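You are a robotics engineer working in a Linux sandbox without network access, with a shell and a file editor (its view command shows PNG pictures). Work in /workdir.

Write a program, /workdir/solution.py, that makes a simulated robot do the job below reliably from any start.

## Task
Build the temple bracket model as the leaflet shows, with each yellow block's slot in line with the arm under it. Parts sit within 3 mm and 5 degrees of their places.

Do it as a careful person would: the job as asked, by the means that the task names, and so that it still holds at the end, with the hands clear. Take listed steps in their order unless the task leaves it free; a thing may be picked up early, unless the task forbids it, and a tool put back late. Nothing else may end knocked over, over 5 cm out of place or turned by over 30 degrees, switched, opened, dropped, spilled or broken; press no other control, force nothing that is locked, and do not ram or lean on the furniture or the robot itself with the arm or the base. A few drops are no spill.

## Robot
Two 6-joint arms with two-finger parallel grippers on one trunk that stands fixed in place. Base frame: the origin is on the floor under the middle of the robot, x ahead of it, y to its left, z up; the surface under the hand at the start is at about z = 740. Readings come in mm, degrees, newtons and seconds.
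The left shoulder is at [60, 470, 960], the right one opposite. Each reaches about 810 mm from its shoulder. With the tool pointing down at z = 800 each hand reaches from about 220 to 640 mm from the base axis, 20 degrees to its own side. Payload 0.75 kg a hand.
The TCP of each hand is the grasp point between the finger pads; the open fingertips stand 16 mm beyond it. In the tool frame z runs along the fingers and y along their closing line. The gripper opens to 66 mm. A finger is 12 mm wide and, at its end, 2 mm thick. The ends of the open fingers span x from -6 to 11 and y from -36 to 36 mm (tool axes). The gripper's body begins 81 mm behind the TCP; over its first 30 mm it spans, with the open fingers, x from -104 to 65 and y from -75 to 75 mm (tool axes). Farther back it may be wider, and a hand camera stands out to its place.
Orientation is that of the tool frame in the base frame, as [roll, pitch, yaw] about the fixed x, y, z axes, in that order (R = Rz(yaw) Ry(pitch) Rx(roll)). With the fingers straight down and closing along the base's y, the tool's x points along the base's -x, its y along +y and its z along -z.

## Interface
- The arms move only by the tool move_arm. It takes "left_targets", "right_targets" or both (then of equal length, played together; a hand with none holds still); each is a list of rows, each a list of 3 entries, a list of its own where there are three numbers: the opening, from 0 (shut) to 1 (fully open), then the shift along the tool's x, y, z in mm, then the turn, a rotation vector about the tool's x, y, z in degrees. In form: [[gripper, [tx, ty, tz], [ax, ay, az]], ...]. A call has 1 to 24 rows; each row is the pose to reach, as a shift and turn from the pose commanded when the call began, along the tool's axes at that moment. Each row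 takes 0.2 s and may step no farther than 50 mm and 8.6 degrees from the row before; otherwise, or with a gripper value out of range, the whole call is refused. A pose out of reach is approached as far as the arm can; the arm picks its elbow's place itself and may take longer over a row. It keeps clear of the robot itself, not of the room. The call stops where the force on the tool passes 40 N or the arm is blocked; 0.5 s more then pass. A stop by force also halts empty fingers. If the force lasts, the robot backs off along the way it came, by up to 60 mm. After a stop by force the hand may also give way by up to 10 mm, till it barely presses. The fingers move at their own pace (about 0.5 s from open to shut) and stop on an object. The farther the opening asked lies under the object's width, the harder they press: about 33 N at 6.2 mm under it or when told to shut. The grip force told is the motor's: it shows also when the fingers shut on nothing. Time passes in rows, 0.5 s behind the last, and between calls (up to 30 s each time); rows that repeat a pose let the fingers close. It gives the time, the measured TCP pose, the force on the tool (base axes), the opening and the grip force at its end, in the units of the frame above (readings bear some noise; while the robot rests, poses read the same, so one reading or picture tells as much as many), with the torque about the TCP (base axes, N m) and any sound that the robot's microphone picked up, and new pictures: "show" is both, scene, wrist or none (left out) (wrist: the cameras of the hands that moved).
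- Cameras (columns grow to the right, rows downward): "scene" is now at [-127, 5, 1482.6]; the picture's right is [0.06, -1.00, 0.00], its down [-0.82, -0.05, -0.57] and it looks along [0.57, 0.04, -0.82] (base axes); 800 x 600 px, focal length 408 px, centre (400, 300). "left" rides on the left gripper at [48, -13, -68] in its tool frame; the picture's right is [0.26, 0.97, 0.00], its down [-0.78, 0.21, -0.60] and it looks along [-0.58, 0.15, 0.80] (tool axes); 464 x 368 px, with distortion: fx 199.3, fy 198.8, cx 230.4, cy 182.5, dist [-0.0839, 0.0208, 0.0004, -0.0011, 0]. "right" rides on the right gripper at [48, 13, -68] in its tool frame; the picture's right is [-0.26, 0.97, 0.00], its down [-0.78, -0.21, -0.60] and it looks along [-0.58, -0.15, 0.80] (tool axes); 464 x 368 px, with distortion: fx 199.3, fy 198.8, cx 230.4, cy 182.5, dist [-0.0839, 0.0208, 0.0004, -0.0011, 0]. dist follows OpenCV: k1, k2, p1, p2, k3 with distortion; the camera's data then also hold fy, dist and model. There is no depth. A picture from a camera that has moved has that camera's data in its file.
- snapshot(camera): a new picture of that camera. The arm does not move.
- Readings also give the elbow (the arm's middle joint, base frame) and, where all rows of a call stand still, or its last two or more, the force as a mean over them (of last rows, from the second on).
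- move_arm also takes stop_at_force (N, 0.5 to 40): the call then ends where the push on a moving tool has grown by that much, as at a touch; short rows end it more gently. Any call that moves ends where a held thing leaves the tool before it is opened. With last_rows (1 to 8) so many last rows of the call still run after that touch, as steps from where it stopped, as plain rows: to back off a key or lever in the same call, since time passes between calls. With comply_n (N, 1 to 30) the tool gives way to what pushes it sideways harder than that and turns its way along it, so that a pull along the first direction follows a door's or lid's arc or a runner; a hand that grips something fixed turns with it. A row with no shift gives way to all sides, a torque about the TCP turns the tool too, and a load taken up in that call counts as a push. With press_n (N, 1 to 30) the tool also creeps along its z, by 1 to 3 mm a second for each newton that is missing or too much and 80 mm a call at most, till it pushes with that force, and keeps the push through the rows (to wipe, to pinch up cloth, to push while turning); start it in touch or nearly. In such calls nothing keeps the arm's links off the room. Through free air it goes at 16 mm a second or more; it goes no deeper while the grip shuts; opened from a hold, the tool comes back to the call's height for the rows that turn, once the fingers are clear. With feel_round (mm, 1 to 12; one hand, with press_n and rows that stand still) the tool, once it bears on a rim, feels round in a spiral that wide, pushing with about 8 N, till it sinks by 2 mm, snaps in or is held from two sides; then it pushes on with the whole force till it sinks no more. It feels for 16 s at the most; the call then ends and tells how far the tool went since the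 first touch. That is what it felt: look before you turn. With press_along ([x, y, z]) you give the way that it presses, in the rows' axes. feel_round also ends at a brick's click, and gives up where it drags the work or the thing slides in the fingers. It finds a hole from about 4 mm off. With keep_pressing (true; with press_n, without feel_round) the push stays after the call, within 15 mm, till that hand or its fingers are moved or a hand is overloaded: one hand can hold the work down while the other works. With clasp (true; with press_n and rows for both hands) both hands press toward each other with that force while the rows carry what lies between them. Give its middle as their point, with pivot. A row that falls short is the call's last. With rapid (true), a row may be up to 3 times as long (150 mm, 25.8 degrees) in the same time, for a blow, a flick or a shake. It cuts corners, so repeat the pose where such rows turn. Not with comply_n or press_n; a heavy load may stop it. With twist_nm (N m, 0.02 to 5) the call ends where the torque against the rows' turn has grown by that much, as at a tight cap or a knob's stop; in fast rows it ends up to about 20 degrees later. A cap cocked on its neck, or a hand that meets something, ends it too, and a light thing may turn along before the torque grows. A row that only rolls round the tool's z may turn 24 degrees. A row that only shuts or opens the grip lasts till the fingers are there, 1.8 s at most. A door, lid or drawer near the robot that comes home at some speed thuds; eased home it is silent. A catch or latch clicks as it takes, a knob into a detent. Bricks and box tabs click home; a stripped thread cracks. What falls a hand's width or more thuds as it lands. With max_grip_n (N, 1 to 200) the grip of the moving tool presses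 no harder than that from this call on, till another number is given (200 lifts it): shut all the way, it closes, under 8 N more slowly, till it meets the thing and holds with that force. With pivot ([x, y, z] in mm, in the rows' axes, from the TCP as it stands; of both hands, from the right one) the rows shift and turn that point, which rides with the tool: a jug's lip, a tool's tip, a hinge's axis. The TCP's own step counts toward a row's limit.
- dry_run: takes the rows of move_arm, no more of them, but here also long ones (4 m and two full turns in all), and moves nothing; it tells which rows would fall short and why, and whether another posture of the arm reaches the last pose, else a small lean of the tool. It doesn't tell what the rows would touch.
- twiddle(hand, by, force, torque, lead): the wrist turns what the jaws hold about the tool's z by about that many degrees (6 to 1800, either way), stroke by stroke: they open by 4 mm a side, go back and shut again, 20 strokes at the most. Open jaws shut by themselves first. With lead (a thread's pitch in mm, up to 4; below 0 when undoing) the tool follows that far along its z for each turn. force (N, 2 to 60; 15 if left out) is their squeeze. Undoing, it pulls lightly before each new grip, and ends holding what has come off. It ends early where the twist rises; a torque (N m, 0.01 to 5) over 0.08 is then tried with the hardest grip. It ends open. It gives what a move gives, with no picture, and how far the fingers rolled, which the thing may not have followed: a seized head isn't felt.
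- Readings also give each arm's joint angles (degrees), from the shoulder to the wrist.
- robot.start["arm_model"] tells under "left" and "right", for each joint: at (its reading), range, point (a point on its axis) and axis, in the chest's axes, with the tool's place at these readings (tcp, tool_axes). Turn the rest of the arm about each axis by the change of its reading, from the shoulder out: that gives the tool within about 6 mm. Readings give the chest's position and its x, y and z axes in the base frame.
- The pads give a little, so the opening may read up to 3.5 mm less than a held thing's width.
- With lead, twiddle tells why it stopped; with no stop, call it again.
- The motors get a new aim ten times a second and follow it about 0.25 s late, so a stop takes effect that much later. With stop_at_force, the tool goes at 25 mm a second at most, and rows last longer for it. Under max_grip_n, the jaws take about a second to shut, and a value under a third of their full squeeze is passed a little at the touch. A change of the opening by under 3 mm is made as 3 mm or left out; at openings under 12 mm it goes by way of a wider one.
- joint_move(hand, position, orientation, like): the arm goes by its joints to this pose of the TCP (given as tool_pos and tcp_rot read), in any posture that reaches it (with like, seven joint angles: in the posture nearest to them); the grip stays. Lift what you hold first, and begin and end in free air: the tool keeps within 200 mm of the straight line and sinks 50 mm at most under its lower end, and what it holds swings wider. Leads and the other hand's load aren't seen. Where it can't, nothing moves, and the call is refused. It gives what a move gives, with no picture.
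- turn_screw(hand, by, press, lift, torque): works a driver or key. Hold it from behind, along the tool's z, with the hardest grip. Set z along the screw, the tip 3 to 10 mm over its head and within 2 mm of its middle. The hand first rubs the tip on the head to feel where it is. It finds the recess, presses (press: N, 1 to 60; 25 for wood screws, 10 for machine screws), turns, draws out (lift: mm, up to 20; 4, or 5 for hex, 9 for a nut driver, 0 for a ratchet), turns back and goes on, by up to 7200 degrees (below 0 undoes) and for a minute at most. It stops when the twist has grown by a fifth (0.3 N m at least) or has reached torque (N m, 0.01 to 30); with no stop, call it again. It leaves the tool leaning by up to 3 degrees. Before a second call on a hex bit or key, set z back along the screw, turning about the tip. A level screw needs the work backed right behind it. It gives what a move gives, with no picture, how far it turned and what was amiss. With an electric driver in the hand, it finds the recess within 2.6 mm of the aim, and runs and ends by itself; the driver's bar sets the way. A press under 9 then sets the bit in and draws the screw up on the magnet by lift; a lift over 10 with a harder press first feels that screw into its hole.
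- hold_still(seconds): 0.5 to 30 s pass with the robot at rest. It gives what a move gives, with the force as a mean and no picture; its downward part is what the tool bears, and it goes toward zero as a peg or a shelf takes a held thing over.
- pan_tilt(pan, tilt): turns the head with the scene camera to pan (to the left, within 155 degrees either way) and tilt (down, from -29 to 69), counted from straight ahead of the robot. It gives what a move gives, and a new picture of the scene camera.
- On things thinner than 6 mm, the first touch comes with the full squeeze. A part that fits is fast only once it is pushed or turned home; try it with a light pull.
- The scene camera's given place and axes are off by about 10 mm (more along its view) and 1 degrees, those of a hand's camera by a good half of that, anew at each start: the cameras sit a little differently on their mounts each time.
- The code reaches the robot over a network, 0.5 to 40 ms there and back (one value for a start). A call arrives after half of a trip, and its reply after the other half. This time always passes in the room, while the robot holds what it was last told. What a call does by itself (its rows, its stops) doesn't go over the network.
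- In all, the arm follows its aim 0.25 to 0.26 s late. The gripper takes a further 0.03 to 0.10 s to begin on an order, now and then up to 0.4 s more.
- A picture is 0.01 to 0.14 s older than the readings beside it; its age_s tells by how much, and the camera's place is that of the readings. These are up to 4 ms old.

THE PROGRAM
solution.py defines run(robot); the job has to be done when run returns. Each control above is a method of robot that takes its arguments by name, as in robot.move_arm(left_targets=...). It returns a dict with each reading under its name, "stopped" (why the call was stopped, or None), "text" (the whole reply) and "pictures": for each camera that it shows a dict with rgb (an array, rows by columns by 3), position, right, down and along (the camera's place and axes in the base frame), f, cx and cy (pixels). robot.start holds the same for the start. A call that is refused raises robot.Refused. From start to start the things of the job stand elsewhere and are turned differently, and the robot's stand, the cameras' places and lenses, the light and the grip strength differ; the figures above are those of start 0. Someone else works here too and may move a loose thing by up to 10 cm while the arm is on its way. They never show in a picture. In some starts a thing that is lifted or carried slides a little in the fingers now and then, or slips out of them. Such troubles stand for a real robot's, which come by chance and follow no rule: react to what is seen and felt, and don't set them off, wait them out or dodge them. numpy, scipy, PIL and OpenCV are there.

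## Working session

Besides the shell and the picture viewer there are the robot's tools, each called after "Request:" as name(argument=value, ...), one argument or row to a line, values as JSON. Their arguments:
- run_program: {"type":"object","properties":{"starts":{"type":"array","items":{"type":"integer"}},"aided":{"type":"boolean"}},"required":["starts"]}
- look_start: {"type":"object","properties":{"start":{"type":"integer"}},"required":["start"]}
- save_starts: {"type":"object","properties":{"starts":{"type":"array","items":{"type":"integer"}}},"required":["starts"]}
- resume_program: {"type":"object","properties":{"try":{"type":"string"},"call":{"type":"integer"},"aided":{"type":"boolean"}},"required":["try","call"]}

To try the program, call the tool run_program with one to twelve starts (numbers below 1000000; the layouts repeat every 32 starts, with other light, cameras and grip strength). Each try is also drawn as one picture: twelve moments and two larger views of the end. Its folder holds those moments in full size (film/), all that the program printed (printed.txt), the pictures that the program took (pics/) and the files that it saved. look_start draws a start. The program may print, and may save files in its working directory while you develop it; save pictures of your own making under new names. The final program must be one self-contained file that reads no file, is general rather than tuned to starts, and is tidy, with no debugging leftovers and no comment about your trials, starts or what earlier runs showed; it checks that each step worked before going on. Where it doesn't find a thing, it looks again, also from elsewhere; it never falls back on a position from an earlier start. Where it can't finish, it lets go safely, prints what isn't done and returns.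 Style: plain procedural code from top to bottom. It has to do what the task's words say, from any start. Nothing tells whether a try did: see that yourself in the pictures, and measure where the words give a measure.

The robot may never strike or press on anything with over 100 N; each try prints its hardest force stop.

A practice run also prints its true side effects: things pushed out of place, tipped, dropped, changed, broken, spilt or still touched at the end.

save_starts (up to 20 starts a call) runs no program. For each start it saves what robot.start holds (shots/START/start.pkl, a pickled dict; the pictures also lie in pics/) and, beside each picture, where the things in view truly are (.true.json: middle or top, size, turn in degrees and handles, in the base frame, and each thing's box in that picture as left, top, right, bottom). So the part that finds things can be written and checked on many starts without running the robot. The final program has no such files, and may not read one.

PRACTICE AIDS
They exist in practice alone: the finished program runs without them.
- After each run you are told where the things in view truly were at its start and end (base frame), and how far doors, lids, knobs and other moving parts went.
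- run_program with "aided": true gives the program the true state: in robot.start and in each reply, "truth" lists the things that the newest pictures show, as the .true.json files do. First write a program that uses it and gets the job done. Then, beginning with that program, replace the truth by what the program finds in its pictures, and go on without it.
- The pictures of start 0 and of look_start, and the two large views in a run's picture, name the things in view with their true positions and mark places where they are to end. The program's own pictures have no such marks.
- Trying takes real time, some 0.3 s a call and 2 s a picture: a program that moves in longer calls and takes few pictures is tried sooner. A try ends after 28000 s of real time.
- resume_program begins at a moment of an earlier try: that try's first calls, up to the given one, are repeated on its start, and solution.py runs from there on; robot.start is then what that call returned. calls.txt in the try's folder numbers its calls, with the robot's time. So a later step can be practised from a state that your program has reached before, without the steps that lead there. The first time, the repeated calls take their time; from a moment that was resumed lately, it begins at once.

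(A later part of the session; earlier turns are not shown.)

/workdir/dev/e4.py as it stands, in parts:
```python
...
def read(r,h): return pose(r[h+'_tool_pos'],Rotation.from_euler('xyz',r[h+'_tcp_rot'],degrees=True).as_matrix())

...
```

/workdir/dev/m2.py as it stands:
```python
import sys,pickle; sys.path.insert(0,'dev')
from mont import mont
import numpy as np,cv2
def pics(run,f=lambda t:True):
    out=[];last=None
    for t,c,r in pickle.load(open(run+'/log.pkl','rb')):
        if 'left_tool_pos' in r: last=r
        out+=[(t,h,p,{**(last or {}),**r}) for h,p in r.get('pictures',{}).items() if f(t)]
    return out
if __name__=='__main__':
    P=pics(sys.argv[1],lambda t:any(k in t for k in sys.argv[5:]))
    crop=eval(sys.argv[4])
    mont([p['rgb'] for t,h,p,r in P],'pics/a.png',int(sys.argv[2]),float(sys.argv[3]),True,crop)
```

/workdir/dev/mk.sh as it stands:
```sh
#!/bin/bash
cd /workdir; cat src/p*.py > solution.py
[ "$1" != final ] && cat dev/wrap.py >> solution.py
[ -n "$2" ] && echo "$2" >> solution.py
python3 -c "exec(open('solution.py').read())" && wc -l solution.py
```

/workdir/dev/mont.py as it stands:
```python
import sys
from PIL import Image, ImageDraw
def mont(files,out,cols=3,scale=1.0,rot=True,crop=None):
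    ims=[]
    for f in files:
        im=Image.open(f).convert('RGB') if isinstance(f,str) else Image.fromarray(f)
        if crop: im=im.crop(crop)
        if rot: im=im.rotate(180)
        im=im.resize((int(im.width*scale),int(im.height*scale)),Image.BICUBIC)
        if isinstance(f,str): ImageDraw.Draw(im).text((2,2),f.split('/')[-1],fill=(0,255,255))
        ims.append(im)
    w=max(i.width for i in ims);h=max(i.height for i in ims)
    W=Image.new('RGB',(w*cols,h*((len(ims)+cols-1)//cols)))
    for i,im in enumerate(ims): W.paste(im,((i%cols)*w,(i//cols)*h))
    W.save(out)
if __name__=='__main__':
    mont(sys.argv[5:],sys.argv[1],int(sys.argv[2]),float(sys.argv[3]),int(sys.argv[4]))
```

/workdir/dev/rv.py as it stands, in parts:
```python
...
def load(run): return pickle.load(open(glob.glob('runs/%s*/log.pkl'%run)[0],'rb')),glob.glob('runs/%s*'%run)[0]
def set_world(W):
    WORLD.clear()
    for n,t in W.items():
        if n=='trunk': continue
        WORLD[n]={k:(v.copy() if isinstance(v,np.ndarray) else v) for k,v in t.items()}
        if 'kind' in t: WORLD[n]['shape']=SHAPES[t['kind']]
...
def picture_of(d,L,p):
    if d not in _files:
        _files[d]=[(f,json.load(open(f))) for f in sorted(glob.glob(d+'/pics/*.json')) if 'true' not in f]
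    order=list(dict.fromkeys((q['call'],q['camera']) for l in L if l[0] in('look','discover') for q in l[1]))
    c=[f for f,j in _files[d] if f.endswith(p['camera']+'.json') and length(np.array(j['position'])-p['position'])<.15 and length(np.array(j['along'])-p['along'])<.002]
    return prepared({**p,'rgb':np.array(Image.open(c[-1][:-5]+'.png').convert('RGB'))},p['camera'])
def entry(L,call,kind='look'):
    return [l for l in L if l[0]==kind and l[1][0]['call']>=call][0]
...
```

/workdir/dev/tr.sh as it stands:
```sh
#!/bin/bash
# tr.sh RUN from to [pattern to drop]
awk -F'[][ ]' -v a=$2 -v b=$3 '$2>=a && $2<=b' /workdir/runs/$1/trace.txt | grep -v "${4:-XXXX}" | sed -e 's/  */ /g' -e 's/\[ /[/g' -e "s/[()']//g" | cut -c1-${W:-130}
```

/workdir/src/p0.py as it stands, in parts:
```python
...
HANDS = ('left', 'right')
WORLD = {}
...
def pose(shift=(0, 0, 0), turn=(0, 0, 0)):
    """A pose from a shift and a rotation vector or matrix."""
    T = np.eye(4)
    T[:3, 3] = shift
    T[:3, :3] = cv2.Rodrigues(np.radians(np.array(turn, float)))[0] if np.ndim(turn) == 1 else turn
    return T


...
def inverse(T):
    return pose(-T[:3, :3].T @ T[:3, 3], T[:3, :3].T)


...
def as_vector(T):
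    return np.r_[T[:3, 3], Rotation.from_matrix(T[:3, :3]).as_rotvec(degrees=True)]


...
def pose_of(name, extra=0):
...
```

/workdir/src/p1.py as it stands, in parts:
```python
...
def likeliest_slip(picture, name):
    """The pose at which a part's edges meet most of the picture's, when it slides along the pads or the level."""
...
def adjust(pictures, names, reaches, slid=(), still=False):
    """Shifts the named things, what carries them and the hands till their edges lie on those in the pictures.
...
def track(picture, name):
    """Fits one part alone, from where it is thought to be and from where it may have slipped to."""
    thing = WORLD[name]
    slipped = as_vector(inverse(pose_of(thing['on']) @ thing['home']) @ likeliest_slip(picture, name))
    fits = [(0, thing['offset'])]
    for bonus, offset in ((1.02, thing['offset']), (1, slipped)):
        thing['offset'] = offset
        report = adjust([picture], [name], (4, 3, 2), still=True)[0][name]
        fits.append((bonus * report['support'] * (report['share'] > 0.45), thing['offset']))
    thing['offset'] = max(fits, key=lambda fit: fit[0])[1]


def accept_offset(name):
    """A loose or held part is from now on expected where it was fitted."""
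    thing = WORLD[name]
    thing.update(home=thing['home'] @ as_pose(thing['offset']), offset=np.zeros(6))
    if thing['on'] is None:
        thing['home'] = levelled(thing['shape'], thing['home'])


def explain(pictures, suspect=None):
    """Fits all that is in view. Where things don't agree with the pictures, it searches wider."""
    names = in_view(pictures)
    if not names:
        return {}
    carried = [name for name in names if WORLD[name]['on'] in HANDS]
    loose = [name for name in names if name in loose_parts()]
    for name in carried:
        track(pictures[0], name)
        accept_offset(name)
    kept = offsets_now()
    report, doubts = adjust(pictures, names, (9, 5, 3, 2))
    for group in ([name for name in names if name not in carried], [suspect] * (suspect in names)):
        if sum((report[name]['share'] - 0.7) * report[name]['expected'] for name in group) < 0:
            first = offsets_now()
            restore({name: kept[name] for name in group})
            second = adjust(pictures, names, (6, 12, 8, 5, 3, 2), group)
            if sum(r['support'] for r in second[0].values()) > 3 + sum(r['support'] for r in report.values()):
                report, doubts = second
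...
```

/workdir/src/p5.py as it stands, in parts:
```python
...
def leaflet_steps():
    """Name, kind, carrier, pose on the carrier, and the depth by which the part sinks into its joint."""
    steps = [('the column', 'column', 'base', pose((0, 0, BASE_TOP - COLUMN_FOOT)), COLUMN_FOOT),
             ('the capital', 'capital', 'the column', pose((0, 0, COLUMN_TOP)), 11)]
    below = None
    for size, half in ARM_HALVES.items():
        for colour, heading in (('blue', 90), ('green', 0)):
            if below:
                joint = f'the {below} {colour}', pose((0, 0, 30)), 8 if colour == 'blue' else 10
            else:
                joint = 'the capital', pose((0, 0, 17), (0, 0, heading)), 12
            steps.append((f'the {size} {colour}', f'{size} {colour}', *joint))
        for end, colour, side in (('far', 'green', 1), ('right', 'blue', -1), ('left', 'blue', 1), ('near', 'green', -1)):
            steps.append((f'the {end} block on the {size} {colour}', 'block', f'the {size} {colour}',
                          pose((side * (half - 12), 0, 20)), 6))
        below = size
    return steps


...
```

View /workdir/pics/a.png

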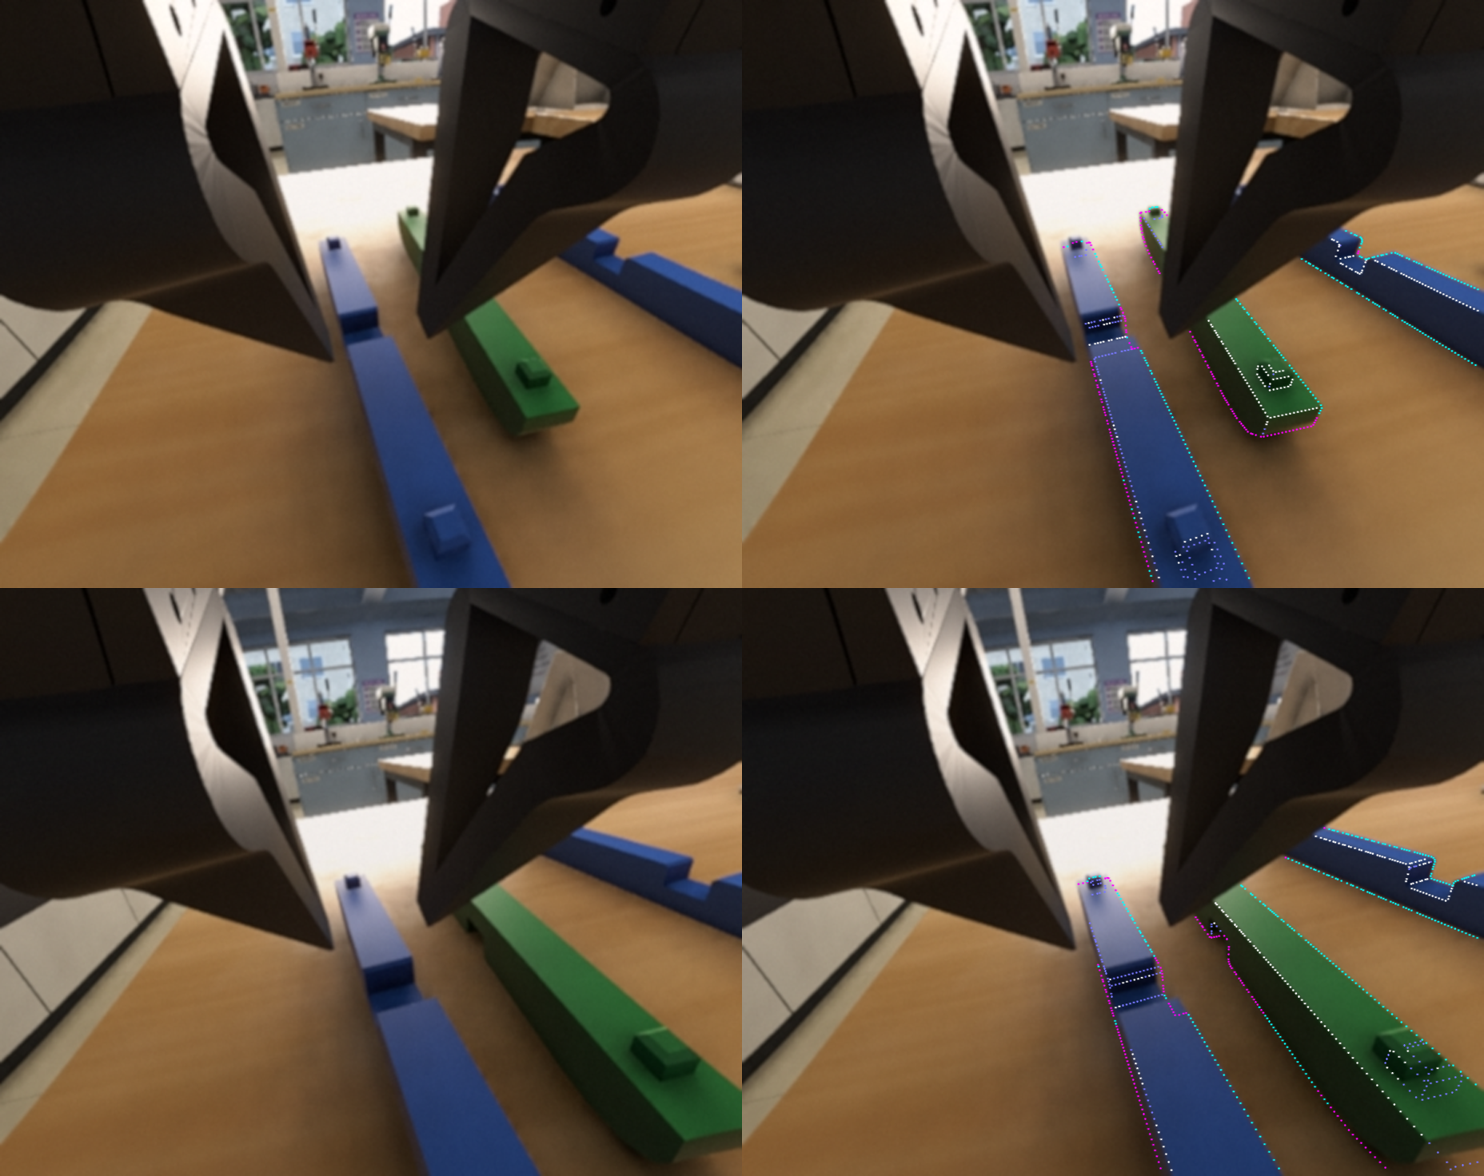

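```bash
cd /workdir && cat > dev/w8.py <<'E'
from rv import *
L,d=load(sys.argv[1]); name=sys.argv[2]; ims=[]
for c in sys.argv[3:]:
    l=entry(L,int(c)); P=[picture_of(d,L,p) for p in l[1]]
    set_world(l[3]); T=pose_of(name)
    U=likeliest_slip(P[0],name); print('sweep',as_vector(inverse(T)@U))
    for dx in np.arange(-10,10.1,1):
        set_world(l[3]); WORLD[name]['home']=T@pose((dx,0,0)); WORLD[name]['offset']=np.zeros(6)
        r=adjust(P,[name],(4,3,2),still=True)[0][name]
        print(dx,as_vector(inverse(T)@pose_of(name)),'%.1f %.2f'%(r['support'],r['share']))
E
python3 dev/w8.py 019_start13 'middle blue 1' 289 301
```

```text
sweep [6.03 0.4  0.   0.   0.   0.6 ]
-10.0 [-9.69  0.01  0.01  0.    0.    0.01] 61.7 0.54
-9.0 [-9.68  0.01  0.    0.    0.    0.01] 61.5 0.54
-8.0 [-9.67  0.02  0.    0.    0.    0.01] 61.9 0.54
-7.0 [-6.45  0.02  0.01 -0.    0.01  0.01] 61.4 0.53
-6.0 [-6.43  0.02  0.01 -0.    0.01  0.01] 61.2 0.54
-5.0 [-4.23  0.02  0.02  0.    0.    0.01] 61.1 0.55
-4.0 [-3.6   0.02  0.01 -0.    0.    0.02] 62.8 0.54
-3.0 [-3.5   0.02  0.   -0.    0.01  0.01] 63.9 0.55
-2.0 [-1.57  0.02  0.01 -0.    0.    0.01] 61.7 0.55
-1.0 [-0.01  0.02 -0.    0.    0.02  0.01] 72.9 0.57
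0.0 [ 0.96  0.03 -0.01  0.    0.02  0.02] 63.3 0.55
1.0 [2.11 0.02 0.01 0.   0.01 0.01] 64.7 0.58
2.0 [ 2.81  0.03  0.01 -0.    0.01  0.01] 67.1 0.58
3.0 [ 3.24  0.03  0.01 -0.    0.01  0.02] 67.4 0.59
4.0 [ 3.78  0.03  0.01 -0.    0.02  0.01] 70.7 0.59
5.0 [ 6.53  0.06  0.04 -0.   -0.    0.03] 109.2 0.66
6.0 [ 6.53  0.05  0.04 -0.   -0.    0.03] 108.5 0.65
7.0 [ 6.53  0.06  0.04 -0.   -0.01  0.03] 108.7 0.66
8.0 [ 6.67  0.06  0.02 -0.    0.01  0.03] 107.5 0.64
9.0 [ 8.3   0.08  0.03  0.   -0.01  0.06] 75.6 0.64
10.0 [ 9.8  -0.01 -0.04  0.    0.06 -0.02] 82.0 0.60
sweep [ 5.24 -0.34  0.    0.    0.    0.  ]
-10.0 [-10.74  -0.02   0.    -0.01  -0.    -0.03] 47.2 0.40
-9.0 [-8.99 -0.02  0.01 -0.01 -0.01 -0.03] 42.3 0.44
-8.0 [-6.43 -0.01  0.01 -0.01  0.   -0.04] 43.8 0.41
-7.0 [-6.39 -0.01  0.01 -0.    0.   -0.01] 45.6 0.44
-6.0 [-6.38 -0.01  0.01 -0.    0.   -0.01] 45.6 0.44
-5.0 [-3.73 -0.01  0.01 -0.    0.02 -0.01] 49.8 0.45
-4.0 [-3.72 -0.01  0.01 -0.    0.01 -0.01] 49.7 0.45
-3.0 [-2.5   0.    0.01 -0.    0.    0.  ] 53.2 0.47
-2.0 [-2.49 -0.    0.01 -0.    0.   -0.  ] 53.0 0.47
-1.0 [-0.3   0.01  0.02 -0.   -0.    0.01] 47.3 0.50
0.0 [-0.06  0.01  0.01 -0.    0.01  0.01] 47.5 0.50
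1.0 [ 0.15  0.01  0.01 -0.    0.01  0.01] 48.4 0.51
2.0 [ 2.8   0.01  0.02 -0.    0.    0.01] 58.3 0.55
3.0 [ 5.46  0.05  0.02  0.   -0.01  0.07] 90.9 0.64
4.0 [ 5.48  0.06  0.02  0.   -0.01  0.09] 90.6 0.64
5.0 [ 5.48  0.06  0.02  0.   -0.01  0.08] 90.4 0.64
6.0 [ 5.49  0.06  0.01  0.   -0.01  0.08] 90.9 0.65
7.0 [ 5.5   0.06  0.01  0.   -0.01  0.09] 91.1 0.65
8.0 [ 5.52  0.06  0.01  0.   -0.01  0.09] 91.2 0.64
9.0 [ 8.23 -0.01  0.01  0.    0.01 -0.02] 69.0 0.59
10.0 [ 8.24 -0.01  0.01  0.    0.01 -0.02] 71.0 0.59
```

```bash
cd /workdir && cat > dev/w9.py <<'E'
from rv import *
L,d=load(sys.argv[1]); name=sys.argv[2]; ims=[]
_a=adjust
def adjust(p,names,*a,**k):
    b=as_vector(inverse(T0)@pose_of(name)); r=_a(p,names,*a,**k)
    if name in names: print('adjust',len(names),a,k,b,'->',as_vector(inverse(T0)@pose_of(name)),'%.1f %.2f'%(r[0][name]['support'],r[0][name]['share']))
    return r
import h; h.adjust=adjust
for c in sys.argv[3:]:
    l=entry(L,int(c)); P=[picture_of(d,L,p) for p in l[1]]
    set_world(l[2]); T0=pose_of(name); print(l[4],np.diag(WORLD[name]['doubt'])**.5)
    explain(P,l[4]); print(as_vector(inverse(T0)@pose_of(name)))
E
python3 dev/w9.py 019_start13 'middle blue 1' 287 289 301
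```

```text
middle blue 1 [3.15 3.15 0.15 0.15 0.15 5.15]
adjust 4 ((9, 5, 3, 2),) {} [0. 0. 0. 0. 0. 0.] -> [ 1.28 -0.09 -0.01  0.    0.01 -1.38] 58.6 0.84
adjust 1 ((4, 3, 2),) {'still': True} [ 1.28 -0.09 -0.01  0.    0.01 -1.38] -> [ 1.29 -0.09 -0.    0.    0.   -1.38] 58.4 0.84
adjust 1 ((4, 3, 2),) {'still': True} [ 7.32  0.14 -0.01  0.    0.01 -0.78] -> [ 1.29 -0.09 -0.    0.    0.   -1.38] 58.3 0.84
adjust 4 ((3, 2),) {} [ 1.29 -0.09 -0.    0.    0.   -1.38] -> [ 0.23 -0.04  0.   -0.    0.   -1.48] 72.0 0.84
[ 0.23 -0.04  0.   -0.    0.   -1.48]
middle blue 1 [3.15 3.15 0.15 0.15 0.15 5.15]
adjust 4 ((9, 5, 3, 2),) {} [0. 0. 0. 0. 0. 0.] -> [ 0.36 -0.3  -0.01 -0.    0.02 -0.14] 71.5 0.56
adjust 4 ((6, 12, 8, 5, 3, 2), ['long blue 1', 'middle blue 1', 'long green 1', 'middle green 1']) {} [0. 0. 0. 0. 0. 0.] -> [ 0.37 -0.28 -0.01 -0.    0.01 -0.14] 71.1 0.56
adjust 4 ((6, 12, 8, 5, 3, 2), ['middle blue 1']) {} [0. 0. 0. 0. 0. 0.] -> [ 0.38 -0.29 -0.01 -0.    0.01 -0.13] 70.6 0.56
adjust 1 ((4, 3, 2),) {'still': True} [ 0.36 -0.3  -0.01 -0.    0.02 -0.14] -> [ 0.36 -0.27 -0.    0.    0.02 -0.13] 72.9 0.58
adjust 1 ((4, 3, 2),) {'still': True} [ 6.4   0.08 -0.01 -0.    0.02  0.46] -> [ 1.24 -0.28 -0.01  0.    0.02 -0.13] 65.1 0.56
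adjust 4 ((3, 2),) {} [ 0.36 -0.27 -0.    0.    0.02 -0.13] -> [-0.72 -0.26 -0.01  0.    0.02 -0.14] 75.7 0.56
[-0.72 -0.26  0.    0.   -0.   -0.14]
middle blue 1 [3.15 3.15 0.15 0.15 0.15 5.15]
adjust 4 ((9, 5, 3, 2),) {} [0. 0. 0. 0. 0. 0.] -> [ 0.5   0.03  0.01 -0.    0.01  0.12] 47.6 0.51
adjust 4 ((6, 12, 8, 5, 3, 2), ['middle blue 1']) {} [0. 0. 0. 0. 0. 0.] -> [ 0.57  0.04  0.01 -0.    0.01  0.14] 47.9 0.51
adjust 1 ((4, 3, 2),) {'still': True} [ 0.5   0.03  0.01 -0.    0.01  0.12] -> [ 0.33  0.04  0.01 -0.    0.    0.13] 47.9 0.51
adjust 1 ((4, 3, 2),) {'still': True} [ 5.74 -0.3   0.01 -0.    0.01  0.12] -> [ 2.45  0.05  0.02 -0.    0.01  0.13] 48.3 0.51
adjust 4 ((3, 2),) {} [ 0.33  0.04  0.01 -0.    0.    0.13] -> [ 0.52  0.03  0.01 -0.    0.01  0.13] 47.4 0.50
[ 0.52  0.03  0.   -0.   -0.    0.13]
```

```bash
cd /workdir && python3 - <<'E'
s=open('src/p1.py').read()
s=s.replace("""        report = adjust([picture], [name], (4, 3, 2), still=True)[0][name]
        fits.append((bonus * report['support'] * (report['share'] > 0.45), thing['offset']))
    thing['offset'] = max(fits, key=lambda fit: fit[0])[1]
""","""        report = adjust([picture], [name], (3, 3, 2), still=True)[0][name]
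        fits.append((bonus * report['support'] * (report['share'] > 0.45), thing['offset']))
    thing['offset'] = max(fits, key=lambda fit: fit[0])[1]
    if thing['on'] is None or thing['on'] in HANDS:
        accept_offset(name)
""")
s=s.replace("""        track(pictures[0], name)
        accept_offset(name)
    kept""","""        track(pictures[0], name)
    kept""")
open('src/p1.py','w').write(s)
E
python3 dev/w9.py 019_start13 'middle blue 1' 287 289 301; dev/mk.sh
```

```text
middle blue 1 [3.15 3.15 0.15 0.15 0.15 5.15]
adjust 4 ((9, 5, 3, 2),) {} [0. 0. 0. 0. 0. 0.] -> [ 1.28 -0.09 -0.01  0.    0.01 -1.38] 58.6 0.84
adjust 1 ((3, 3, 2),) {'still': True} [ 1.28 -0.09 -0.01  0.    0.01 -1.38] -> [ 1.29 -0.09 -0.    0.    0.   -1.38] 58.3 0.84
adjust 1 ((3, 3, 2),) {'still': True} [ 7.32  0.14 -0.01  0.    0.01 -0.78] -> [ 7.31 -0.24  0.05 -0.   -0.01 -1.4 ] 96.2 0.93
adjust 4 ((3, 2),) {} [ 7.31 -0.24  0.   -0.   -0.   -1.4 ] -> [ 7.63 -0.09  0.   -0.01 -0.01 -1.29] 106.4 0.98
[ 7.63 -0.09  0.   -0.    0.   -1.29]
middle blue 1 [3.15 3.15 0.15 0.15 0.15 5.15]
adjust 4 ((9, 5, 3, 2),) {} [0. 0. 0. 0. 0. 0.] -> [ 0.36 -0.3  -0.01 -0.    0.02 -0.14] 71.5 0.56
adjust 4 ((6, 12, 8, 5, 3, 2), ['long blue 1', 'middle blue 1', 'long green 1', 'middle green 1']) {} [0. 0. 0. 0. 0. 0.] -> [ 0.37 -0.28 -0.01 -0.    0.01 -0.14] 71.1 0.56
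adjust 4 ((6, 12, 8, 5, 3, 2), ['middle blue 1']) {} [0. 0. 0. 0. 0. 0.] -> [ 0.38 -0.29 -0.01 -0.    0.01 -0.13] 70.6 0.56
adjust 1 ((3, 3, 2),) {'still': True} [ 0.36 -0.3  -0.01 -0.    0.02 -0.14] -> [ 0.36 -0.27 -0.    0.    0.02 -0.13] 73.0 0.58
adjust 1 ((3, 3, 2),) {'still': True} [ 6.4   0.08 -0.01 -0.    0.02  0.46] -> [ 6.87 -0.26  0.05 -0.    0.01 -0.12] 109.0 0.66
adjust 4 ((3, 2),) {} [ 6.87 -0.26  0.    0.    0.   -0.12] -> [ 6.72 -0.16  0.   -0.    0.02 -0.09] 114.0 0.69
[ 6.72 -0.16  0.   -0.   -0.   -0.09]
middle blue 1 [3.15 3.15 0.15 0.15 0.15 5.15]
adjust 4 ((9, 5, 3, 2),) {} [0. 0. 0. 0. 0. 0.] -> [ 0.5   0.03  0.01 -0.    0.01  0.12] 47.6 0.51
adjust 4 ((6, 12, 8, 5, 3, 2), ['middle blue 1']) {} [0. 0. 0. 0. 0. 0.] -> [ 0.57  0.04  0.01 -0.    0.01  0.14] 47.9 0.51
adjust 1 ((3, 3, 2),) {'still': True} [ 0.5   0.03  0.01 -0.    0.01  0.12] -> [ 0.35  0.04  0.01 -0.    0.    0.12] 47.5 0.50
adjust 1 ((3, 3, 2),) {'still': True} [ 5.74 -0.3   0.01 -0.    0.01  0.12] -> [ 5.94  0.11  0.03  0.   -0.01  0.19] 91.0 0.64
adjust 4 ((3, 2),) {} [ 5.94  0.11  0.   -0.   -0.    0.19] -> [ 5.96  0.13  0.01  0.   -0.01  0.22] 90.1 0.63
[5.96 0.13 0.   0.   0.   0.22]
1530 solution.py
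```

Request:
run_program(
  starts=[0,1,2,13],
  aided=true,
)

```text
start 0: the program ran to its end; ended at 1011 s after 779 calls; force stops 0; side effects: dg long green is still touched; picture: runs/020_start0/film.png
truly, at the start (base frame, mm): red column middle [370.0, -95.0, 789.0], turned -90.0 degrees; capital block middle [401.0, -238.0, 754.0], turned -98.0 degrees; short blue arm middle [310.0, 70.0, 753.0], turned -85.0 degrees; short green arm middle [320.0, 279.0, 753.0], turned -75.0 degrees; bearing block middle [418.0, -5.0, 749.0], turned -80.0 degrees; bearing block middle [411.0, -175.0, 749.0], turned -65.0 degrees; bearing block middle [465.0, -191.0, 749.0], turned -95.0 degrees; bearing block middle [462.0, -236.0, 749.0], turned -92.0 degrees; middle blue arm middle [387.0, 232.0, 753.0], turned -91.0 degrees; middle green arm middle [437.0, 305.0, 753.0], turned -93.0 degrees; bearing block middle [500.0, -102.0, 749.0], turned -91.0 degrees; bearing block middle [520.0, -152.0, 749.0], turned -84.0 degrees; bearing block middle [437.0, -107.0, 749.0], turned -66.0 degrees; bearing block middle [437.0, -321.0, 749.0], turned -68.0 degrees; long blue arm middle [506.0, 393.0, 753.0], turned -85.0 degrees; long green arm middle [637.0, 323.0, 753.0], turned -55.0 degrees
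truly, at the end (base frame, mm): red column middle [520.0, 80.0, 795.0], turned 0.0 degrees; capital block middle [520.0, 80.0, 842.0], turned -88.0 degrees; short blue arm middle [520.0, 80.0, 858.0], turned -88.0 degrees; bearing block middle [448.0, 77.0, 904.0], turned -178.0 degrees; bearing block middle [517.0, 151.0, 904.0], turned 92.0 degrees; bearing block middle [462.0, -236.0, 749.0], turned -92.0 degrees; middle blue arm middle [520.0, 79.0, 888.0], turned -88.0 degrees; middle green arm middle [520.0, 79.0, 888.0], turned 2.0 degrees; bearing block middle [519.0, 120.0, 874.0], turned 92.0 degrees; bearing block middle [592.0, 82.0, 904.0], turned -178.0 degrees; bearing block middle [437.0, -321.0, 749.0], turned -68.0 degrees; long blue arm middle [520.0, 79.0, 918.0], turned -88.0 degrees; long green arm middle [242.0, 476.0, 977.0], turned 2.0 degrees; bearing block middle [521.0, 40.0, 874.0], turned -88.0 degrees; bearing block middle [522.0, 7.0, 904.0], turned -88.0 degrees; bearing block middle [538.0, -237.0, 749.0], turned -98.0 degrees
the block 2 is not where it was; looking again
the long green 1 has slipped out of the fingers; looking again
the fingers did not close on the long green 1; looking again
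the fingers did not close on the long green 1; looking again
the fingers did not close on the long green 1; looking again
the fingers did not close on the long green 1; looking again
placed 15 calls 779 cpu 103

start 1: the program ran to its end; ended at 898 s after 705 calls; force stops 0; side effects: none; picture: runs/020_start1/film.png
truly, at the start (base frame, mm): red column middle [320.0, -145.0, 789.0], turned -90.0 degrees; capital block middle [324.0, -268.0, 754.0], turned -88.0 degrees; short blue arm middle [370.0, 28.0, 753.0], turned -104.0 degrees; short green arm middle [350.0, 160.0, 753.0], turned -104.0 degrees; bearing block middle [496.0, -96.0, 749.0], turned -87.0 degrees; bearing block middle [428.0, -94.0, 749.0], turned -58.0 degrees; bearing block middle [401.0, -202.0, 749.0], turned -68.0 degrees; bearing block middle [381.0, -361.0, 749.0], turned -93.0 degrees; middle blue arm middle [341.0, 315.0, 753.0], turned -97.0 degrees; middle green arm middle [401.0, 292.0, 753.0], turned -90.0 degrees; bearing block middle [603.0, -118.0, 749.0], turned -94.0 degrees; bearing block middle [478.0, -188.0, 749.0], turned -115.0 degrees; bearing block middle [417.0, -300.0, 749.0], turned -67.0 degrees; bearing block middle [467.0, -315.0, 749.0], turned -89.0 degrees; long blue arm middle [450.0, 260.0, 753.0], turned -91.0 degrees; long green arm middle [530.0, 238.0, 753.0], turned -75.0 degrees
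truly, at the end (base frame, mm): red column middle [470.0, 30.0, 795.0], turned 0.0 degrees; capital block middle [470.0, 30.0, 842.0], turned -90.0 degrees; short blue arm middle [471.0, 30.0, 858.0], turned -90.0 degrees; bearing block middle [471.0, -10.0, 874.0], turned -90.0 degrees; bearing block middle [470.0, 102.0, 904.0], turned 90.0 degrees; bearing block middle [381.0, -361.0, 749.0], turned -93.0 degrees; middle blue arm middle [470.0, 30.0, 888.0], turned -90.0 degrees; bearing block middle [431.0, 30.0, 874.0], turned -180.0 degrees; bearing block middle [542.0, 30.0, 904.0], turned -180.0 degrees; bearing block middle [399.0, 30.0, 904.0], turned 0.0 degrees; bearing block middle [320.0, -59.0, 749.0], turned -29.0 degrees; long blue arm middle [470.0, 30.0, 918.0], turned -90.0 degrees; long green arm middle [471.0, 30.0, 918.0], turned 0.0 degrees; bearing block middle [470.0, 70.0, 874.0], turned -90.0 degrees; bearing block middle [470.0, -42.0, 904.0], turned -90.0 degrees; bearing block middle [662.0, -259.0, 749.0], turned -91.0 degrees
the left hand has no free way; looking again
the left hand has no free way; looking again
the left hand has no free way; looking again
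the left hand has no free way; looking again
the left hand has no free way; looking again
the left hand has no free way; looking again
placed 16 calls 705 cpu 92

start 2: the program ran to its end; ended at 789 s after 636 calls; force stops 0; side effects: none; picture: runs/020_start2/film.png
truly, at the start (base frame, mm): red column middle [320.0, -245.0, 789.0], turned -90.0 degrees; capital block middle [293.0, -370.0, 754.0], turned -98.0 degrees; short blue arm middle [284.0, 18.0, 753.0], turned -85.0 degrees; short green arm middle [260.0, 144.0, 753.0], turned -89.0 degrees; bearing block middle [426.0, -222.0, 749.0], turned -82.0 degrees; bearing block middle [381.0, -320.0, 749.0], turned -109.0 degrees; bearing block middle [410.0, -376.0, 749.0], turned -103.0 degrees; bearing block middle [324.0, -445.0, 749.0], turned -65.0 degrees; middle blue arm middle [345.0, 161.0, 753.0], turned -90.0 degrees; middle green arm middle [399.0, 135.0, 753.0], turned -102.0 degrees; bearing block middle [590.0, -242.0, 749.0], turned -105.0 degrees; bearing block middle [596.0, -324.0, 749.0], turned -81.0 degrees; bearing block middle [442.0, -326.0, 749.0], turned -97.0 degrees; bearing block middle [387.0, -456.0, 749.0], turned -92.0 degrees; long blue arm middle [466.0, 187.0, 753.0], turned -96.0 degrees; long green arm middle [537.0, 232.0, 753.0], turned -84.0 degrees
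truly, at the end (base frame, mm): red column middle [470.0, -70.0, 795.0], turned -180.0 degrees; capital block middle [470.0, -70.0, 842.0], turned 0.0 degrees; short blue arm middle [470.0, -70.0, 858.0], turned -89.0 degrees; bearing block middle [471.0, -140.0, 904.0], turned -89.0 degrees; bearing block middle [575.0, -68.0, 934.0], turned 1.0 degrees; bearing block middle [469.0, 34.0, 934.0], turned 91.0 degrees; middle blue arm middle [471.0, -69.0, 888.0], turned -89.0 degrees; middle green arm middle [471.0, -69.0, 888.0], turned 0.0 degrees; bearing block middle [471.0, -110.0, 874.0], turned -89.0 degrees; bearing block middle [470.0, 3.0, 904.0], turned -89.0 degrees; bearing block middle [543.0, -68.0, 904.0], turned 0.0 degrees; bearing block middle [472.0, -173.0, 934.0], turned 90.0 degrees; long blue arm middle [470.0, -70.0, 918.0], turned -89.0 degrees; long green arm middle [471.0, -69.0, 918.0], turned -179.0 degrees; bearing block middle [470.0, -30.0, 874.0], turned -89.0 degrees; bearing block middle [400.0, -70.0, 904.0], turned -180.0 degrees
no grasp is free; looking again
no block was found; looking again
no block was found; looking again
no block was found; looking again
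no block was found; looking again
no block was found; looking again
placed 19 calls 636 cpu 83

start 13: the program ran to its end; ended at 649 s after 506 calls; force stops 0; side effects: none; picture: runs/020_start13/film.png
truly, at the start (base frame, mm): red column middle [320.0, -345.0, 789.0], turned -90.0 degrees; capital block middle [334.0, -433.0, 754.0], turned -105.0 degrees; short blue arm middle [317.0, -144.0, 753.0], turned -122.0 degrees; short green arm middle [299.0, 75.0, 753.0], turned -87.0 degrees; bearing block middle [478.0, -260.0, 749.0], turned -87.0 degrees; bearing block middle [419.0, -362.0, 749.0], turned -63.0 degrees; bearing block middle [415.0, -433.0, 749.0], turned -93.0 degrees; bearing block middle [329.0, -525.0, 749.0], turned -74.0 degrees; middle blue arm middle [346.0, 74.0, 753.0], turned -86.0 degrees; middle green arm middle [393.0, 107.0, 753.0], turned -93.0 degrees; bearing block middle [568.0, -288.0, 749.0], turned -86.0 degrees; bearing block middle [394.0, -297.0, 749.0], turned -103.0 degrees; bearing block middle [597.0, -348.0, 749.0], turned -123.0 degrees; bearing block middle [484.0, -448.0, 749.0], turned -91.0 degrees; long blue arm middle [485.0, 98.0, 753.0], turned -86.0 degrees; long green arm middle [576.0, -29.0, 753.0], turned -84.0 degrees
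truly, at the end (base frame, mm): red column middle [470.0, -170.0, 795.0], turned 0.0 degrees; capital block middle [470.0, -170.0, 842.0], turned 0.0 degrees; short blue arm middle [471.0, -170.0, 858.0], turned -90.0 degrees; short green arm middle [470.0, -170.0, 858.0], turned 180.0 degrees; bearing block middle [472.0, -242.0, 904.0], turned -90.0 degrees; bearing block middle [399.0, -170.0, 904.0], turned 0.0 degrees; bearing block middle [329.0, -525.0, 749.0], turned -74.0 degrees; middle blue arm middle [471.0, -170.0, 888.0], turned -90.0 degrees; middle green arm middle [471.0, -170.0, 888.0], turned -180.0 degrees; bearing block middle [471.0, -130.0, 874.0], turned 90.0 degrees; bearing block middle [471.0, -209.0, 874.0], turned 90.0 degrees; bearing block middle [471.0, -98.0, 904.0], turned -90.0 degrees; bearing block middle [484.0, -448.0, 749.0], turned -91.0 degrees; long blue arm middle [472.0, -169.0, 918.0], turned -90.0 degrees; long green arm middle [576.0, -29.0, 753.0], turned -84.0 degrees; bearing block middle [430.0, -170.0, 874.0], turned -180.0 degrees
no grasp is free; looking again
no grasp is free; looking again
no grasp is free; looking again
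no grasp is free; looking again
no grasp is free; looking again
no grasp is free; looking again
placed 15 calls 506 cpu 84
```

View /workdir/runs/020_start2/film.png

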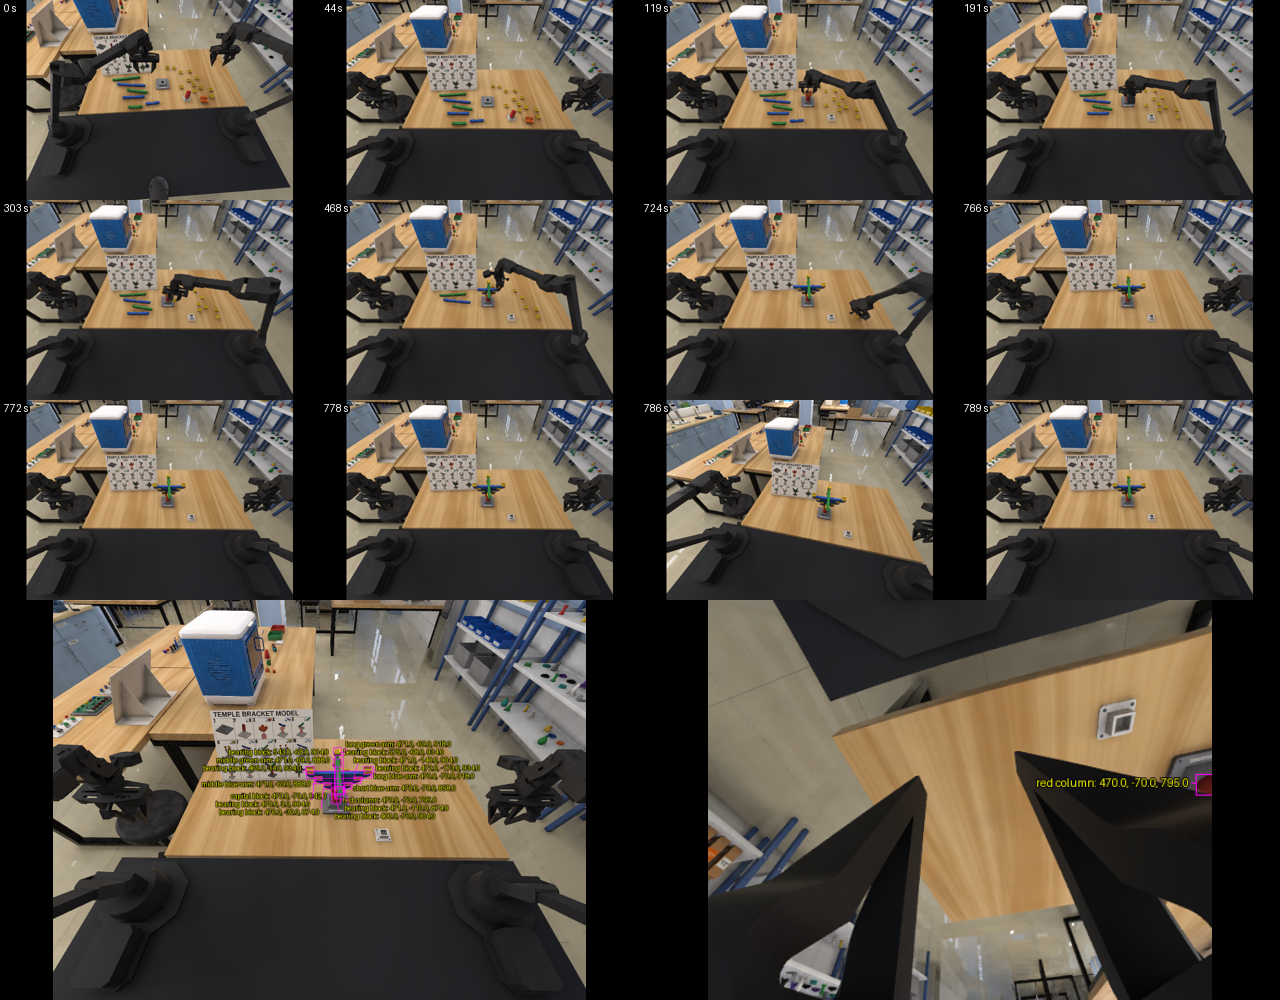

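```bash
cd /workdir && for s in 0 1 2 13; do echo "== $s"; grep -E "====|SETBACK in [^b]|STOPPED|SOUND|DESYNC|SHORT" runs/020_start$s/trace.txt | sed 's/build_step =========== the//' | cut -c1-110 | awk '!seen[substr($0,index($0,"]"))]++' | tr '\n' ';' | sed 's/block on the //g'; echo; done
```

```text
== 0
[34 72]  column;[67 110]  capital;[119 177]  short blue;[147 208]  short green;[175 239]  far short green;[180 254] SETBACK in pick the block 2 is not where it was;[223 307]  right short blue;[278 383]  left short blue;[330 453]  near short green;[360 486]  middle blue;[389 521]  middle green;[424 560]  far middle green;[489 642]  right middle blue;[525 682]  left middle blue;[600 772]  near middle green;[655 848]  long blue;[687 888]  long green;[701 907] STOPPED stopped in row 5 (left hand): the held thing left the tool; the commanded pose is now the me;[701 907] SETBACK in travel the long green 1 has slipped out of the fingers;[701 907] SETBACK in insert the long green 1 has slipped out of the fingers;[720 932] SETBACK in pick the fingers did not close on the long green 1;
== 1
[32 62]  column;[76 104]  capital;[115 143]  short blue;[141 172]  short green;[179 215]  far short green;[235 305]  right short blue;[263 339]  left short blue;[315 408]  near short green;[352 455]  middle blue;[382 492]  middle green;[422 534]  far middle green;[479 609]  right middle blue;[508 646]  left middle blue;[565 722]  near middle green;[592 756]  long blue;[627 797]  long green;[674 844]  far long green;[700 889] SETBACK in travel the left hand has no free way;[700 889] SETBACK in pick the left hand has no free way;
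== 2
[30 60]  column;[55 89]  capital;[80 120]  short blue;[104 148]  short green;[138 192]  far short green;[163 225]  right short blue;[189 253]  left short blue;[214 278]  near short green;[243 314]  middle blue;[281 351]  middle green;[318 399]  far middle green;[345 436]  right middle blue;[376 469]  left middle blue;[404 499]  near middle green;[436 534]  long blue;[471 575]  long green;[525 646]  far long green;[551 677]  right long blue;[582 713]  left long blue;[613 753]  near long green;
== 13
[31 62]  column;[64 94]  capital;[88 124]  short blue;[118 155]  short green;[148 188]  far short green;[181 238]  right short blue;[205 275]  left short blue;[232 310]  near short green;[262 344]  middle blue;[288 379]  middle green;[327 419]  far middle green;[355 456]  right middle blue;[381 487]  left middle blue;[404 512]  near middle green;[436 551]  long blue;[498 631]  long green;
```

```bash
cd /workdir && dev/tr.sh 020_start2 608 630 | head -40; echo; dev/tr.sh 020_start0 686 722 | head -60
```

```text
[608 749] nudge [0.1 1.6 0. ] err [-0.8 -0.7 2.3 -0.3 0.1 0. ] 
[609 749] nudge [0.8 0.7 -2.3] err [0.8 0.7 1.8 0. -0.2 -0.2] 
[609 749] release 
[612 753] glide [0. 0. 38.] err [0.6 -0.2 -1.3 -0.3 0.1 0.2]
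[612 753] seated 
[613 753] look r, [-0.1 -0.1 -0.1 -0. -0. -0. ] 0.3s left/lB:123/0.95
[613 753] misfit [-0.9 0.3 0.2 0.1 -0.1 0.4] side 0.9
[613 753] build_step =========== the near block on the long green
[613 753] SETBACK in build_step no grasp is free
[613 753] free_hands 
[614 755] glide [-21. -18.8 35. ] err [0.6 0. -1.5 -0. 0.1 0.1]
[614 755] find_parts 
[614 755] travel right, [230. -470. 1010.], [-1.8 -28.8 122.3 1.4 86.4 -3. ]
[617 762] discover scene []
[618 764] discover scene []
[619 765] discover scene []
[620 766] discover scene []
[620 766] build_step =========== the near block on the long green
[620 766] SETBACK in build_step no block was found
[620 766] free_hands 
[620 766] find_parts 
[621 768] discover scene []
[622 769] discover scene []
[623 771] discover scene []
[624 772] discover scene []
[624 772] build_step =========== the near block on the long green
[624 772] SETBACK in build_step no block was found
[624 772] free_hands 
[624 772] find_parts 
[625 773] discover scene []
[626 775] discover scene []
[627 776] discover scene []
[628 778] discover scene []
[628 778] build_step =========== the near block on the long green
[628 778] SETBACK in build_step no block was found
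[628 778] free_hands 
[628 778] find_parts 
[629 779] discover scene []
[630 780] discover scene []

[686 888] glide [0. 0. 38.] err [-0.1 0. 4.3 -0.2 -0.2 0.1]
[686 888] seated 
[687 888] look l, [-0.3 0.1 -0.1 0. -0.1 0.2] 0.5s lB:82/1.00
[687 888] misfit [0.7 0.1 0.7 0. 0.1 -0.2] side 0.7
[687 888] build_step =========== the long green
[687 888] plan long green 1 [640.7 325.7 124.4] cost 0.6 left tcp [26.9 -0. 22.5] z [-0.3 0. -0.9] relay None 1.1s
[687 888] pick 
[687 888] travel left, [625.5 347.9 814.5], [-6.8 57.2 56.9 -20.4 54.4 55.8]
[690 896] look l, [-1.5 -0.8 0.5 -0.2 0. -0.4] 0.4s base:69/0.64 lG1:145/0.67
[691 897] glide [-1.7 0.1 -22.8] err [-0.8 -0.5 -1.6 -0.3 0.1 -0. ]
[692 897] look l, [0. 0. 0. 0. 0. 0.] 0.4s base:51/0.46 lG1:172/0.59
[693 899] glide [1.1 0.3 -23.9] err [0.8 -0.7 2.2 0.2 -0.3 -0. ]
[694 899] look l, [-0. 0. -0.2 -0. 0. 0. ] 0.4s base:33/0.30 lG1:170/0.64
[695 900] nudge [-0.7 0.4 -3.4] err [1.8 -0.5 2.5 0.2 -0.9 0. ] 
[696 901] nudge [-1.8 0.5 -2.5] err [-1.6 0. 1.5 0.4 0.2 -0.1] 
[697 902] nudge [1.6 -0. -1.5] err [-0.9 -0.1 1.6 0.3 -0. -0. ] 
[699 904] glide [0. 0. 35.] err [1.1 0.3 0.6 0. -0. 0. ]
[700 904] look l, [-0.7 -1.1 0.3 -0.1 0.2 -0.2] 0.2s lG1:123/0.88
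[700 904] insert 
[700 904] travel left, [495.1 83. 971.6], [-45.6 49.9 39.5 12.2 77.8 -48.2]
[701 907] STOPPED stopped in row 5 left hand: the held thing left the tool; the commanded pose is now the measured one [-9.2, 0.5,
[701 907] SETBACK in travel the long green 1 has slipped out of the fingers
[701 907] SETBACK in insert the long green 1 has slipped out of the fingers
[701 907] SETBACK in build_step the long green 1 has slipped out of the fingers
[701 907] free_hands 
[703 910] glide [0. 0. 35.] err [2.6 -0.7 17. -0.6 -2.2 0.2]
[703 910] find_parts 
[703 910] travel left, [230. 470. 1010.], [0.1 -24.9 120.8 -2.4 85.1 -1.6]
[706 916] discover scene [lG1, [611.7 308.2 126. ]]
[706 916] build_step =========== the long green
[706 916] plan long green 1 [611.7 308.2 126. ] cost 0.6 left tcp [26.9 -0. 22.5] z [-0.3 0. -0.9] relay None 1.1s
[706 916] pick 
[706 916] travel left, [595.8 329.9 814.5], [-9.1 52. 67. -20.9 48.9 54.1]
[709 922] look l, [-0.8 -1.1 1.3 -0.2 0.2 -0.1] 0.5s column:50/0.51 lG1:146/0.59
[710 924] glide [-5.2 4.1 -34.8] err [6.1 -1.7 10.9 -0.5 -1.8 0.2]
[711 925] nudge [-6.1 1.7 -10.9] err [3.7 -0.8 8.6 -0.2 -1.2 -0.1] 
[712 926] nudge [-3.7 0.8 -8.6] err [3.8 -0.6 7.3 -0.1 -1.2 -0.1] 
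[713 926] nudge [-3.8 0.6 -7.3] err [3. 0.3 5.5 0.2 -0.9 0.1] 
[714 927] nudge [-3. -0.3 -5.5] err [0.6 -0.4 1.8 -0.1 -0.1 0.2] 
[715 927] look l, [-0.2 -1.7 3.7 0.4 -0.6 -0.2] 0.3s column:21/0.38 lG1:149/0.94
[716 929] glide [-2.8 -0.9 -23.9] err [1.7 0.9 0.6 0.2 -0.5 -0.4]
[717 929] nudge [-1.7 -0.9 -0.6] err [0.6 -0.8 1.8 -0.3 0.1 -0.3] 
[718 929] look l, [0. 0. 0. 0. 0. 0.] 0.4s base:28/0.57 lG1:163/0.56
[719 930] nudge [-1.3 0.8 -2.8] err [0.7 -0.2 1.7 -0.1 0.3 -0.2] 
[720 932] SETBACK in pick the fingers did not close on the long green 1
[720 932] SETBACK in build_step the fingers did not close on the long green 1
[720 932] free_hands 
[722 934] glide [0. 0. 35.] err [3.5 -0.6 11.3 -0.2 -1.2 0.1]
[722 934] find_parts 
[722 934] travel left, [230. 470. 1010.], [0.3 -25.1 120.5 -2. 85.7 -1.5]
```

```bash
cd /workdir && python3 dev/rv.py 020_start0 700 709 715 718 && sed -n '698,724p' runs/020_start0/calls.txt | cut -c1-220; grep STOPPED runs/020_start0/trace.txt
```

```text
698 903.0 s move_arm
699 904.4 s move_arm
700 904.4 s snapshot
701 906.9 s move_arm
702 908.2 s move_arm
703 909.5 s move_arm
704 913.3 s move_arm
705 914.8 s move_arm
706 915.8 s pan_tilt
707 921.0 s move_arm
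708 922.3 s move_arm
709 922.3 s snapshot
710 924.1 s move_arm
711 924.9 s move_arm
712 925.6 s move_arm
713 926.4 s move_arm
714 927.3 s move_arm
715 927.3 s snapshot
716 928.7 s move_arm
717 929.4 s move_arm
718 929.4 s snapshot
719 930.5 s move_arm
720 931.9 s move_arm
721 933.1 s move_arm
722 934.4 s move_arm
723 938.2 s move_arm
724 939.7 s move_arm
[701 907] STOPPED stopped in row 5 (left hand): the held thing left the tool; the commanded pose is now the measured one [-9.2, 0.5, -1.3] [-1.8, 0.2, -0.7]
```

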